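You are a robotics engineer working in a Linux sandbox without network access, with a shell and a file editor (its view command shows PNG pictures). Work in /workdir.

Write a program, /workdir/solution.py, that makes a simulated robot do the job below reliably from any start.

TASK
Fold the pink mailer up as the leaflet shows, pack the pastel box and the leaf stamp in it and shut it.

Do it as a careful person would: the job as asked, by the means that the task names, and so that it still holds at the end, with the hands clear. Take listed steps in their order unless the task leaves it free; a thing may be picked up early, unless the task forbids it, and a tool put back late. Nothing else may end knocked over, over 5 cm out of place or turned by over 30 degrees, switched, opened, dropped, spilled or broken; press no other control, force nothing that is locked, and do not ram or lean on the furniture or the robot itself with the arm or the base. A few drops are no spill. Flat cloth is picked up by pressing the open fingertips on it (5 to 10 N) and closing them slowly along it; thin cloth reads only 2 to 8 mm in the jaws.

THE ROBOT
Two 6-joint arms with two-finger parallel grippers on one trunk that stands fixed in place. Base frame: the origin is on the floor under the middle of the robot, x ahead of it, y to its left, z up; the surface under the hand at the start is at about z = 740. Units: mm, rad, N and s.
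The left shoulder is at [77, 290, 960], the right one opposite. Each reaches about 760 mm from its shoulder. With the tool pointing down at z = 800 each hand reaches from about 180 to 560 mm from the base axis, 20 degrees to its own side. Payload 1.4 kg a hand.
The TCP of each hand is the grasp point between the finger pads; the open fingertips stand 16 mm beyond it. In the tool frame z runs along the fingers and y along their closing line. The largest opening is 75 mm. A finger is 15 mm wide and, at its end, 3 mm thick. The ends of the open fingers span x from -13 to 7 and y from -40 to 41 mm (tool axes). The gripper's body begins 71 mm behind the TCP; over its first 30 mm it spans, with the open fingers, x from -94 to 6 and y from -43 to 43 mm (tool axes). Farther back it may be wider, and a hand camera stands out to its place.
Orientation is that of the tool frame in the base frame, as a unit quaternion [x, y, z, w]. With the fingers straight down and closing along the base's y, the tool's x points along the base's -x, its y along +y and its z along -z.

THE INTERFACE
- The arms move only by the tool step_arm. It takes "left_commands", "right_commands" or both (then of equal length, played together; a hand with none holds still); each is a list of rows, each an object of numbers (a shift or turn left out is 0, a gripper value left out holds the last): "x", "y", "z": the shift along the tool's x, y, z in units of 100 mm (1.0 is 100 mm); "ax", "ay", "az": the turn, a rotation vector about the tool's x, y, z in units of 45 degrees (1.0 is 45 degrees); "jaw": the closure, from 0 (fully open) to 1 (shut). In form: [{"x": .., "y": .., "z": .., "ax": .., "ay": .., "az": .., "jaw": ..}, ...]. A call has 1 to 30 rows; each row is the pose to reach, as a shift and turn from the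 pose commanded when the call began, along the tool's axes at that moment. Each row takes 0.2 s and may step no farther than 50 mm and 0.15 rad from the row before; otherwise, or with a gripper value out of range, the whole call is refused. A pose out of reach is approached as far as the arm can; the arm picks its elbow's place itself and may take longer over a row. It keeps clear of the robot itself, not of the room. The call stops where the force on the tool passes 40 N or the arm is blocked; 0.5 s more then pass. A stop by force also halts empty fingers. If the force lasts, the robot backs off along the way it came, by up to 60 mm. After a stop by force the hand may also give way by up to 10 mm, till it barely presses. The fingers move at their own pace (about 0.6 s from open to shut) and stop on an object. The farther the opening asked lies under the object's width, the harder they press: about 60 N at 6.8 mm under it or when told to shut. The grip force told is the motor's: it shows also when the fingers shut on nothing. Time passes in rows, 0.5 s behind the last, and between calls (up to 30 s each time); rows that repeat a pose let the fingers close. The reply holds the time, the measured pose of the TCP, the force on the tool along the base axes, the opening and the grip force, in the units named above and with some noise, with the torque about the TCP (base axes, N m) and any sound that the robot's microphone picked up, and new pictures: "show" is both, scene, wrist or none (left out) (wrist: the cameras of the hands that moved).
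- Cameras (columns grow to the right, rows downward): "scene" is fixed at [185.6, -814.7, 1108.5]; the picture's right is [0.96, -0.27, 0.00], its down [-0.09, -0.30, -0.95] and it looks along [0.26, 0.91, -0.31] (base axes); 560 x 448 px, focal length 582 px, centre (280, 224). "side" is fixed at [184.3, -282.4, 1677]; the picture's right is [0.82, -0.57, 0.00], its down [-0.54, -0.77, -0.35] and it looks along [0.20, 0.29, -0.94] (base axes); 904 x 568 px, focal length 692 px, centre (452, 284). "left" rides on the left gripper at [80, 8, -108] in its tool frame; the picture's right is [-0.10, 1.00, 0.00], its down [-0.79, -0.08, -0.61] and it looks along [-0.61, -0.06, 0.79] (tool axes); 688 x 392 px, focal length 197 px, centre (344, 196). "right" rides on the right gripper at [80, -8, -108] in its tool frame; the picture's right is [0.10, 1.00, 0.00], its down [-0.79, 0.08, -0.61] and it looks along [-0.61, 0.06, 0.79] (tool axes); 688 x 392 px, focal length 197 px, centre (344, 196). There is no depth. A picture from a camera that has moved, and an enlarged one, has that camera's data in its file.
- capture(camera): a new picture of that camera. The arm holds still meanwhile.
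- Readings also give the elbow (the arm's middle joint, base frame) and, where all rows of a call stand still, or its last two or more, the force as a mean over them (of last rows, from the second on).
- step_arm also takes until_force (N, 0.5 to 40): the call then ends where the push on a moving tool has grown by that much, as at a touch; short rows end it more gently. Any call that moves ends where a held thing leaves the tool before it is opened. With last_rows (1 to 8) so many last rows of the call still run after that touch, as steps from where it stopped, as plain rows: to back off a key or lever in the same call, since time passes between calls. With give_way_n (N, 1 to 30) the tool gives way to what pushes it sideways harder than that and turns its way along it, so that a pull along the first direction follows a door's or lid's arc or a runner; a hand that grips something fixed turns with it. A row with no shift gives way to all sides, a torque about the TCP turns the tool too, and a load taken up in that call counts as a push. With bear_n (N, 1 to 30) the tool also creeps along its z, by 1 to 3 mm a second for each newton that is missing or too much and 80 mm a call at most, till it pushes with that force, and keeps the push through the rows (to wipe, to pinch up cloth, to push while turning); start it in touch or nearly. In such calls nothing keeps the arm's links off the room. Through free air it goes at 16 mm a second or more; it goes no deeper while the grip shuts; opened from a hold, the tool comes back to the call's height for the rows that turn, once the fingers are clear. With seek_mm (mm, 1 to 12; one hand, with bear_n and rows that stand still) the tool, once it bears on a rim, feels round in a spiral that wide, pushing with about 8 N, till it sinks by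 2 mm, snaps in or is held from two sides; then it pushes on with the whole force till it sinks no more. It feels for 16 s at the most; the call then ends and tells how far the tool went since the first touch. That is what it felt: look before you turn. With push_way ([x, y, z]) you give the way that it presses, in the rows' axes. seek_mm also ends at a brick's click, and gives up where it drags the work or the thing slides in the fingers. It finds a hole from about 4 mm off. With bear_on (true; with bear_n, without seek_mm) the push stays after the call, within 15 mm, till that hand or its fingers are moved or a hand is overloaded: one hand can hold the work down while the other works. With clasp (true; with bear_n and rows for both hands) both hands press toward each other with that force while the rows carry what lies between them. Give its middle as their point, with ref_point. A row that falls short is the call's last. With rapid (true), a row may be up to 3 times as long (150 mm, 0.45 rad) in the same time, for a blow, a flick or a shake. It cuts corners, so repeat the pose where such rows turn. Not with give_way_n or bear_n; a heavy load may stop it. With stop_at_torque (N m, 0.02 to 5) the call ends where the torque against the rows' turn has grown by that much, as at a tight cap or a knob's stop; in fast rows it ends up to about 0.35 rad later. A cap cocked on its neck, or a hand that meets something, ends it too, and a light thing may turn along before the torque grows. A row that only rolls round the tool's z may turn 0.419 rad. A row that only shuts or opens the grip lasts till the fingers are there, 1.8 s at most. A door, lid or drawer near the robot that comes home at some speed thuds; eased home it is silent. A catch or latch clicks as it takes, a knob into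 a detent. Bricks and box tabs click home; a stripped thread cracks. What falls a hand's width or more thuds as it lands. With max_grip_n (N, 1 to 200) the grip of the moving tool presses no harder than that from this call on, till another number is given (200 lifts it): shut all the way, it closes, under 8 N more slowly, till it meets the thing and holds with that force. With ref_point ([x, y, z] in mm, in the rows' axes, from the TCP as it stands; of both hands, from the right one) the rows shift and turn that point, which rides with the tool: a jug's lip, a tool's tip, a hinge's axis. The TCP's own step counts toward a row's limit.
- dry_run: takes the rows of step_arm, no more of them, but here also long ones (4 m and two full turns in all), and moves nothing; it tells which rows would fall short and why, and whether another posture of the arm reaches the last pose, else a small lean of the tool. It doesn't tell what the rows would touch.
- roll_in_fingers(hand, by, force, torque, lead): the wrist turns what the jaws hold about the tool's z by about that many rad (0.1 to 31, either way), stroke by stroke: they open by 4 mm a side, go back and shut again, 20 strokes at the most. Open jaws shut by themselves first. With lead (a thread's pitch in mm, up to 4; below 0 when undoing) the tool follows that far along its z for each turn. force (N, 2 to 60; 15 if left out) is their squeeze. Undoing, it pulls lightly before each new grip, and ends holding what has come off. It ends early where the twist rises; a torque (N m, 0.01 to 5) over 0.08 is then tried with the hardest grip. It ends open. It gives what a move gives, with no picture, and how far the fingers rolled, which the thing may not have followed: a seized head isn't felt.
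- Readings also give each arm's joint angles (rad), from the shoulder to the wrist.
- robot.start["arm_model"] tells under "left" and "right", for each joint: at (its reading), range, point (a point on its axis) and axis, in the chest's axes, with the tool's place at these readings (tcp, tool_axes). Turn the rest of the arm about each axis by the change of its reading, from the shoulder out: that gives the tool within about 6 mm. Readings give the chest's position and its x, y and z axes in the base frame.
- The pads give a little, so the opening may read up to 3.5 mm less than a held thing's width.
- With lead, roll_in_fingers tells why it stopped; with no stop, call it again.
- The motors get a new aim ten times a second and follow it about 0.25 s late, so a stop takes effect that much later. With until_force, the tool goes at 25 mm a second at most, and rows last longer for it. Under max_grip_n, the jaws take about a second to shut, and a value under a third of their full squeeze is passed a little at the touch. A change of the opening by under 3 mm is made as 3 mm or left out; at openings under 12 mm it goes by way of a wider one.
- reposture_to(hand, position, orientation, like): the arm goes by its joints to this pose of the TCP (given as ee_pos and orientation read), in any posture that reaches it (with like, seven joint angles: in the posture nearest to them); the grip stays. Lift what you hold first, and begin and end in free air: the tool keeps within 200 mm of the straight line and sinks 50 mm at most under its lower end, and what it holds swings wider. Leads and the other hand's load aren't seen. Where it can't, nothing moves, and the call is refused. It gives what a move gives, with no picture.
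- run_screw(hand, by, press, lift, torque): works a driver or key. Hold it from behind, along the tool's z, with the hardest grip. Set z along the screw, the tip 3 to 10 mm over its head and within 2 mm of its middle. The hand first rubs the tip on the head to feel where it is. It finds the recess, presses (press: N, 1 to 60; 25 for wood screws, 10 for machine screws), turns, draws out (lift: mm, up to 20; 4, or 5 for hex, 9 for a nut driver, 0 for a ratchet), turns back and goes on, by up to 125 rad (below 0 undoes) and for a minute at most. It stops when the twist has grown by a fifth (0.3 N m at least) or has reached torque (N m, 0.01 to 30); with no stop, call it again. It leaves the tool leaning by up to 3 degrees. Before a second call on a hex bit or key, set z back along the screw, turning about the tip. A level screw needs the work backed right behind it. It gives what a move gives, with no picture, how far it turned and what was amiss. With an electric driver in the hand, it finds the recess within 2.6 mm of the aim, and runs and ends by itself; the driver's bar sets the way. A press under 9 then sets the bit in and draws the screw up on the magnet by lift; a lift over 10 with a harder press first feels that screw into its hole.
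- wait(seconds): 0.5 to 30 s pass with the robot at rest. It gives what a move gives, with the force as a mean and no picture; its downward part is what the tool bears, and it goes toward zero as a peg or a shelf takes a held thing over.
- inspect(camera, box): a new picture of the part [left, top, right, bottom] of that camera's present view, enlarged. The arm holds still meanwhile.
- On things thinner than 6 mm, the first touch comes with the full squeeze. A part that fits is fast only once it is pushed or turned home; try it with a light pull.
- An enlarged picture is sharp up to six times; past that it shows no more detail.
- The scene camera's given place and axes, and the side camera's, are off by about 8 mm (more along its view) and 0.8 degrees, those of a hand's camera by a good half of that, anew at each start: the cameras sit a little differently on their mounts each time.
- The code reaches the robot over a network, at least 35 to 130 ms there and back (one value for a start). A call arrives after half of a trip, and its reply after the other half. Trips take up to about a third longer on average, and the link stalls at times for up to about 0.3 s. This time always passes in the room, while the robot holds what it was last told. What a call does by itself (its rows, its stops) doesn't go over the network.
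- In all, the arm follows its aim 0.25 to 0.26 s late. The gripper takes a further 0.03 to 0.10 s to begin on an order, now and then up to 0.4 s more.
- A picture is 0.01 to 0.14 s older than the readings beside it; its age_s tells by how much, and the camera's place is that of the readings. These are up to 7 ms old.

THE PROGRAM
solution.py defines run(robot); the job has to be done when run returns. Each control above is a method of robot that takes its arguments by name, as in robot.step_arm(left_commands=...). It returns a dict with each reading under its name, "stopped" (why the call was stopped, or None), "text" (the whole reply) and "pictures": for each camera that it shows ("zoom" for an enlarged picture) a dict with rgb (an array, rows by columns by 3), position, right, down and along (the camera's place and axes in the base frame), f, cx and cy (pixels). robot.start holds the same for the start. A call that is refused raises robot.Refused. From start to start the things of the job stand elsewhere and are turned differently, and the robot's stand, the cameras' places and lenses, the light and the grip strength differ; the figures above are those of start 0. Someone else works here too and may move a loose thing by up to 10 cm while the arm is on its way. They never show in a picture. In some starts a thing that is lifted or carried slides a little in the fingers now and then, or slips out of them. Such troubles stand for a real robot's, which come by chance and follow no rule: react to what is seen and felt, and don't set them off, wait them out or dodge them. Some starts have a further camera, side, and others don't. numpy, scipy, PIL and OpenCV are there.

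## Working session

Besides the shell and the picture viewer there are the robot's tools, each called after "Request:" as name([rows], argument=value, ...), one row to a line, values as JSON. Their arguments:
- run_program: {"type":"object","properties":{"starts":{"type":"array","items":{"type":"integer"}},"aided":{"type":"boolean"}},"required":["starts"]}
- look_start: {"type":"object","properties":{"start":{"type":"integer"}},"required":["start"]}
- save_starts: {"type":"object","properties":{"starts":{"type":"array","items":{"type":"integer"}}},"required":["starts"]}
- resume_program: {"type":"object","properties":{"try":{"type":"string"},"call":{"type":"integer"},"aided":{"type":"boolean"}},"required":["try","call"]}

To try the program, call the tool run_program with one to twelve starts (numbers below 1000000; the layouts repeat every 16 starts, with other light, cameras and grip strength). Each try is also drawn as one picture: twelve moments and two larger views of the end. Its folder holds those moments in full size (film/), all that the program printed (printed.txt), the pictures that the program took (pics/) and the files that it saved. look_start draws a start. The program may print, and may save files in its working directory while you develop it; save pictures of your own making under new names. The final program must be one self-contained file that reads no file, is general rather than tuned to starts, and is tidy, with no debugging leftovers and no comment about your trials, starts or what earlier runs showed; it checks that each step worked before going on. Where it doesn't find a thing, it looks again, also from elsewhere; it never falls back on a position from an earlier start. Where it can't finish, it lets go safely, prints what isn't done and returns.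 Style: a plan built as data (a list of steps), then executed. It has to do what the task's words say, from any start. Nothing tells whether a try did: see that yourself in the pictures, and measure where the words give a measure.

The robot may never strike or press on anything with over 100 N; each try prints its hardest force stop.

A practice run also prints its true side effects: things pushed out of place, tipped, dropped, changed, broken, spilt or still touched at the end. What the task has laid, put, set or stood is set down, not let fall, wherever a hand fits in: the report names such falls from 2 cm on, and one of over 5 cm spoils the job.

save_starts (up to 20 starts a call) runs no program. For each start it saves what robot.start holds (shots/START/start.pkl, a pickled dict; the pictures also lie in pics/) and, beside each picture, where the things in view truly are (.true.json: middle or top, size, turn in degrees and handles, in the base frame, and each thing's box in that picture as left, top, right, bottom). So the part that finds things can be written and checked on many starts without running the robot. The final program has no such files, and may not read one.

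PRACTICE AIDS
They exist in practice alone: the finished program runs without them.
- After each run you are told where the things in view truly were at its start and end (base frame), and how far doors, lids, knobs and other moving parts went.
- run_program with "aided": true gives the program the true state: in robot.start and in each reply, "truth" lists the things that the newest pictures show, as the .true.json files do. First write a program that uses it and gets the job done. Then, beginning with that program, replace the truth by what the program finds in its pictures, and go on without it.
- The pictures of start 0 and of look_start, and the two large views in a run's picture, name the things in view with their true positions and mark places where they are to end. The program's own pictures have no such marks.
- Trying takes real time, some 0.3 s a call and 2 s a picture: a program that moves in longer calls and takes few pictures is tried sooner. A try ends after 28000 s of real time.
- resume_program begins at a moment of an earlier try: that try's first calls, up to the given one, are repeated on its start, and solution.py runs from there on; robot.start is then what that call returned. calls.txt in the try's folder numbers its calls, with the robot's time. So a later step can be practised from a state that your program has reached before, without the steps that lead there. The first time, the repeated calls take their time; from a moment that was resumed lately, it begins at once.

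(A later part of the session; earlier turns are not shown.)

```bash
cd /workdir; ls; wc -l dev/*.py tools/*.py; cat dev/a_geom.py dev/b_arm.py
```

```text
build.py
dev
ex
lg
old
pics
runs
shots
solution.py
start0
tools
v
   60 dev/a_geom.py
  283 dev/b_arm.py
   91 dev/c_pic.py
  140 dev/d_flat.py
   70 dev/e_model.py
  111 dev/h_job.py
  303 dev/z_dev.py
   35 tools/carve.py
   57 tools/dry.py
   19 tools/geo.py
    3 tools/lib.py
   16 tools/mont.py
   22 tools/opt.py
   12 tools/rect.py
   35 tools/shape.py
    8 tools/show.py
   11 tools/summ.py
 1276 total
import math
from dataclasses import astuple, dataclass

import cv2
import numpy as np
from scipy.optimize import least_squares
from scipy.spatial.transform import Rotation

# ----------------------------------------------------------------------------------------------
# Geometry (mm; angles in degrees unless they are joint angles)
# ----------------------------------------------------------------------------------------------
DEG = math.pi / 180
TABLE = 740.0
DOWN = np.diag([-1.0, 1.0, -1.0])
SIDE = {"left": 1, "right": -1}
HAND = {1: "left", -1: "right"}


def vec(*values):
    return np.array(values, float)


def unit(v):
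    return v / (np.linalg.norm(v, axis=-1, keepdims=True) + 1e-12)


def rot(v):
    """Rotation matrix of a rotation vector (rad)."""
    return cv2.Rodrigues(np.asarray(v, float))[0]


def rotvec(R):
    return Rotation.from_matrix(R).as_rotvec()


def rx(a):
    c, s = math.cos(a), math.sin(a)
    return np.array([[1, 0, 0], [0, c, -s], [0, s, c]])


def ry(a):
    c, s = math.cos(a), math.sin(a)
    return np.array([[c, 0, s], [0, 1, 0], [-s, 0, c]])


def rz(a):
    c, s = math.cos(a), math.sin(a)
    return np.array([[c, -s, 0], [s, c, 0], [0, 0, 1]])


def attitude(roll=0.0, ahead=0.0, left=0.0):
    """Tool axes: fingers down, their flared side turned `roll` to the left of straight ahead,
    then tilted so that the tips point `ahead` degrees forward and `left` degrees to the left."""
    return rot(vec(left, -ahead, 0) * DEG) @ rz(roll * DEG) @ DOWN


class Trouble(Exception):
    """A step cannot be finished."""


# ----------------------------------------------------------------------------------------------
# Arms
# ----------------------------------------------------------------------------------------------
WRIST_TO_TCP = vec(44, 0, 166.8)
TCP_TO_TIP = vec(-1, 0, 16)
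TIP_CORNER = vec(5.2, 0, 15.7)      # the corner of the shut fingers that their camera sees
JOINT_LOW = vec(-2.58, -1.53, 0.05, -1.535, 0.04, -2.055)
JOINT_HIGH = vec(3.0, 2.05, 3.05, 1.535, 3.1, 2.055)
PLAY = vec(0.2, 0.08, 0.08, 0.05, 0.1, 0.07) * DEG
FRICTION = vec(0.3, 0.95, 0.8, 0.55, 0.55, 0.5) * DEG
STIFFNESS = vec(80, 80, 80, 11, 10, 10)     # N m per rad
LENS = {"left": (vec(79.8, 7.8, -108.3), rot([-0.49557, -0.54752, 1.6019])),
        "right": (vec(79.8, -7.8, -108.3), rot([-0.53341, -0.48375, 1.41611]))}


def forward(side, q):
    """TCP pose at the joint angles q."""
    turn, pitch = rz(-side * q[0]), ry(q[1] + q[2] + q[3])
    wrist = rx(-side * (q[4] - math.pi / 2)) @ rz(-side * q[5])
    p = (vec(20, 0, 0) + ry(q[1]) @ vec(0, 0, 264) + ry(q[1] + q[2]) @ vec(-60, 0, 245)
         + pitch @ (vec(0, 0, 73.5) + wrist @ WRIST_TO_TCP))
    return vec(60, 300 * side, 960) + turn @ p, turn @ pitch @ wrist


def inverse(side, p, R):
    """Joint angles of a TCP pose, or None beyond the arm's length."""
    w = p - R @ WRIST_TO_TCP - vec(60, 300 * side, 960)
    heading = math.atan2(w[1], w[0])
    M = rz(-heading) @ R
    pitch = math.atan2(M[0, 2], M[2, 2]) % (2 * math.pi)
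    r, z = math.hypot(w[0], w[1]) - 20 - 73.5 * math.sin(pitch), w[2] - 73.5 * math.cos(pitch)
    fore = math.hypot(60, 245)
    c = (r * r + z * z - 264 ** 2 - fore ** 2) / (2 * 264 * fore)
    if abs(c) > 1:
        return None
    bend = math.acos(c)
    shoulder = math.atan2(r, z) - math.atan2(fore * math.sin(bend), 264 + fore * c)
    elbow = bend + math.atan2(60, 245)
    return vec(-side * heading, shoulder, elbow, pitch - shoulder - elbow,
               math.pi / 2 + side * math.asin(np.clip(M[1, 2], -1, 1)),
               -side * math.atan2(M[1, 0], M[1, 1]))


def strain(side, q, point, force):
    """How far the joints must be commanded beyond q for a point of the tool to push with `force`."""
    def place(q):
        p, R = forward(side, q)
        return p + R @ point
    if not force.any():
        return np.zeros(6)
    return np.array([(place(q + 1e-3 * e) - place(q)) @ force for e in np.eye(6)]) / STIFFNESS


def tip_depth(R, opening=0.0):
    """How far the lowest point of the fingertips lies under their middle."""
    return 5.0 * abs(R[2, 0]) + (1.5 + opening / 2) * abs(R[2, 1]) + 1 - abs(R[2, 2])


def sag(q):
    """How much gravity loads each joint, as a share of the shoulder's full load."""
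    upper, fore, hand = math.sin(q[1]), math.sin(q[1] + q[2] - 0.24), math.sin(q[1] + q[2] + q[3])
    return vec(0, 0.8 * upper + 0.45 * fore + 0.12 * hand, 0.45 * fore + 0.12 * hand, 0.24 * hand, 0, 0)


@dataclass
class Aim:
    """A waypoint of a hand. What is left out stays as it was."""
    p: np.ndarray = None        # the end of the working finger's pad
    R: np.ndarray = None
    gap: float = None           # between the pads
    push: np.ndarray = None     # N, at p
    finger: float = None        # which one works: -1 or 1 along the tool's y, 0 for their middle
    shut: bool = None           # the jaws squeeze what keeps them `gap` apart

    def after(self, last):
        aim = Aim(*(old if new is None else new for old, new in zip(astuple(last), astuple(self))))
        if self.p is None:
            aim.p = last.p + last.R[:, 1] * (aim.finger - last.finger) * last.gap / 2
        return aim

    def middle(self):
        return self.p - self.R[:, 1] * self.finger * self.gap / 2

    def towards(self, other, t):
        """The aim a share t of the way to another one."""
        start = Aim(finger=other.finger).after(self)
        p, gap, push, finger = (a + t * (b - a) for a, b in (
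            (start.p, other.p), (self.gap, other.gap), (self.push, other.push), (self.finger, other.finger)))
        R = self.R @ rot(t * rotvec(self.R.T @ other.R))
        return Aim(p + R[:, 1] * (finger - other.finger) * gap / 2, R, gap, push, finger, other.shut)


class Arm:
    """One arm. Poses are those of the middle of the fingertips, as they truly stand.

    `errors` holds what the readings leave out: joint offsets (6), the shift (3) and tilt (2) of
    the arm's foot, the shift (3) and turn (3) of the camera on its mount, and the joints' sag."""

    SPREAD = np.r_[[3.0] * 6, 8, 8, 4, 0.4, 0.4, [4.0] * 3, [0.5] * 3, 0.6]

    def __init__(self, name):
        self.name, self.side = name, SIDE[name]
        self.errors = np.zeros(18)
        self.friction = FRICTION.copy()
        self.droop = np.zeros(6)
        self.way = np.zeros(6)       # the way each joint last moved, -1 to 1
        self.trim = np.zeros(6)      # extra joint command found by settling
        self.q = self.sent = self.aim = self.wanted = None

    def foot(self, errors):
        tilt = rot(vec(errors[9], errors[10], 0) * DEG)
        base = vec(60, 300 * self.side, 919)
        return base - tilt @ base + errors[6:9], tilt

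    def tip_at(self, q, way, errors):
        p, R = forward(self.side, q + (errors[:6] + errors[17] * sag(q)) * DEG - PLAY * way)
        shift, tilt = self.foot(errors)
        return shift + tilt @ (p + R @ TCP_TO_TIP), tilt @ R

    def lens_at(self, q, way, errors):
        p, R = self.tip_at(q, way, errors)
        place, axes = LENS[self.name]
        return p + R @ (place - TCP_TO_TIP + errors[11:14]), R @ rot(errors[14:17] * DEG) @ axes

    def tip(self):
        return self.tip_at(self.q, self.way, self.errors)

    def joints_for(self, p, R):
        shift, tilt = self.foot(self.errors)
        q = inverse(self.side, tilt.T @ (p - R @ TCP_TO_TIP - shift), tilt.T @ R)
        if q is None:
            return None
        q = q - self.errors[:6] * DEG
        return q - self.errors[17] * sag(q) * DEG

    def room(self, p, R):
        """How far (rad) a pose is from the nearest joint limit or from a stretched elbow."""
        q = self.joints_for(p, R)
        return -1.0 if q is None else min((q - JOINT_LOW).min(), (JOINT_HIGH - q).min(), q[2] - 0.4)

    def read(self, reply):
        q = np.delete(np.array(reply[self.name + "_joint angles"], float), 2)
        self.q, self.width = q, reply[self.name + "_gripper_width"]
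        self.force = np.array(reply[self.name + "_ft_force"], float)

    def command(self, aim):
        """The row to send for an aim: it leads each joint by its friction and by the push."""
        if self.room(aim.middle(), aim.R) < -0.1:
            raise Trouble(f"the {self.name} hand cannot reach {np.round(aim.p)}")
        q = self.joints_for(aim.middle(), aim.R)
        step = (q - self.wanted) / (0.12 * DEG)
        way = np.clip(self.way + step, -1, 1)
        self.trim *= np.exp(-np.abs(step) / 30) * (np.abs(way - self.way) < 0.5)
        self.way, self.wanted, self.aim = way, q, aim
        return self.lead()

    def lead(self):
        aim = self.aim
        q = (self.wanted + self.way * (self.friction + PLAY) + self.droop + self.trim
             + strain(self.side, self.wanted, TCP_TO_TIP + vec(0, aim.finger * aim.gap / 2, 0), aim.push))
        return *forward(self.side, np.clip(q, JOINT_LOW, JOINT_HIGH)), 0.0 if aim.shut else aim.gap

    def lag(self):
        return self.wanted + self.way * PLAY - self.q

    def felt(self):
        """The force that the working finger exerts, from how far the joints are held back."""
        point = TCP_TO_TIP + vec(0, self.aim.finger * self.aim.gap / 2, 0)
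        give = np.array([strain(self.side, self.q, point, e) for e in np.eye(3)]).T
        return self.aim.push + np.linalg.lstsq(give / FRICTION[:, None],
                                               (self.lag() + self.trim) / FRICTION, rcond=None)[0]

    def learn_friction(self, ways, lags):
        """Correct the lead from how far the joints lagged after moves in free air."""
        for j in range(6):
            A = np.c_[ways[:, j], np.ones(len(ways))]
            more, bias = np.linalg.solve(A.T @ A + np.eye(2), A.T @ lags[:, j])
            self.friction[j] += more
            self.droop[j] += bias

    def recentre(self):
        """After new errors: the same joint angles now mean another pose."""
        self.aim = Aim(*self.tip_at(self.wanted, np.zeros(6), self.errors), finger=0).after(self.aim)


class Rig:
    """Both arms and the cameras."""

    def __init__(self, robot):
        self.robot = robot
        self.arms = {name: Arm(name) for name in SIDE}
        self.heard = ""
        self.take(robot.start)
        for arm in self.arms.values():
            arm.aim = Aim(*arm.tip(), arm.width, np.zeros(3), 0, False)

    def call(self, control, **arguments):
        return getattr(self.robot, control)(**arguments)

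    def take(self, reply):
        self.reply = reply
        self.heard += str(reply.get("sound") or "")
        for arm in self.arms.values():
            arm.read(reply)
        return reply

    def anchor(self, name, aim=None):
        """Go to an aim by the joints, which also makes the commanded pose known."""
        arm = self.arms[name]
        arm.aim = (aim or Aim(*arm.tip(), push=np.zeros(3), finger=0)).after(arm.aim)
        arm.wanted = arm.joints_for(arm.aim.middle(), arm.aim.R)
        arm.way, arm.trim = np.zeros(6), np.zeros(6)
        arm.sent = p, R = arm.lead()[:2]
        self.take(self.call("reposture_to", hand=name, position=p.tolist(),
                            orientation=Rotation.from_matrix(R).as_quat().tolist(),
                            like=np.insert(arm.wanted, 2, 0.0).tolist()))

    def move(self, paths, speed=30.0, hold=0, **options):
        """Run each hand through its aims, at `speed` mm a row. Two hands pass theirs together."""
        paths = {n: p if isinstance(p, list) else [p] for n, p in paths.items()}
        rows = {n: [] for n in paths}
        legs = max(len(p) for p in paths.values())
        for leg in range(legs):
            ends = {n: (self.arms[n].aim, (p[leg] if leg < len(p) else Aim()).after(self.arms[n].aim))
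                    for n, p in paths.items()}
            count = math.ceil(max(max(np.linalg.norm(b.middle() - a.middle()) / speed,
                                      np.linalg.norm(rotvec(a.R.T @ b.R)) / min(0.1, speed * 0.012),
                                      np.linalg.norm(b.push - a.push) / 4, 1) for a, b in ends.values()))
            shares = list(np.arange(1, count + 1) / count)
            if leg == legs - 1 and speed > 12:
                shares[-1:] = [1 - 0.45 / count, 1 - 0.15 / count, 1.0]
            for n, (a, b) in ends.items():
                rows[n] += [self.arms[n].command(a.towards(b, t)) for t in shares]
        return self.play({n: r + r[-1:] * hold for n, r in rows.items()}, **options)

    def play(self, rows, **options):
        """Send commanded TCP poses, halving steps that are too long for one row."""
        k, last = 0, {n: self.arms[n].sent for n in rows}
        while k < len(next(iter(rows.values()))):
            turns = {n: rotvec(last[n][1].T @ rows[n][k][1]) for n in rows}
            if any(np.linalg.norm(rows[n][k][0] - last[n][0]) > 48
                   or np.linalg.norm(turns[n]) > 0.145 for n in rows):
                for n in rows:
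                    rows[n].insert(k, ((last[n][0] + rows[n][k][0]) / 2,
                                       last[n][1] @ rot(turns[n] / 2), rows[n][k][2]))
            else:
                last, k = {n: rows[n][k] for n in rows}, k + 1
        size = math.ceil(k / math.ceil(k / 30))
        for first in range(0, k, size):
            commands = {}
            for n in rows:
                (p0, R0), part = self.arms[n].sent, rows[n][first:first + size]
                commands[n + "_commands"] = [
                    dict(zip(("x", "y", "z", "ax", "ay", "az", "jaw"),
                             map(float, (*(R0.T @ (p - p0) / 100), *(rotvec(R0.T @ R) / (45 * DEG)),
                                         np.clip(1 - opening / 75, 0, 1)))))
                    for p, R, opening in part]
                self.arms[n].sent = part[-1][:2]
            reply = self.take(self.call("step_arm", **commands, **options))
            if reply["stopped"] or "out of reach" in reply["text"]:
                raise Trouble(reply["stopped"] or "a pose is out of reach")
        return self.reply

    def miss(self, name):
        arm = self.arms[name]
        return arm.tip()[0] - arm.aim.middle()

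    def settle(self, *names, within=0.8):
        """In free air, take out what is left between the wanted and the measured joint angles."""
        for _ in range(4):
            late = [self.arms[n] for n in names if np.linalg.norm(self.miss(n)) > within]
            if not late:
                return
            for arm in late:
                lag = arm.lag()
                off = np.abs(lag) > 0.07 * DEG
                back = off & (lag * arm.way < 0)
                arm.trim = np.where(back, -np.sign(lag) * 0.15 * arm.friction,
                                    arm.trim + off * np.clip(lag, -DEG, DEG))
                arm.way = np.where(back, np.sign(lag), arm.way)
            self.play({arm.name: [arm.lead()] for arm in late})
```

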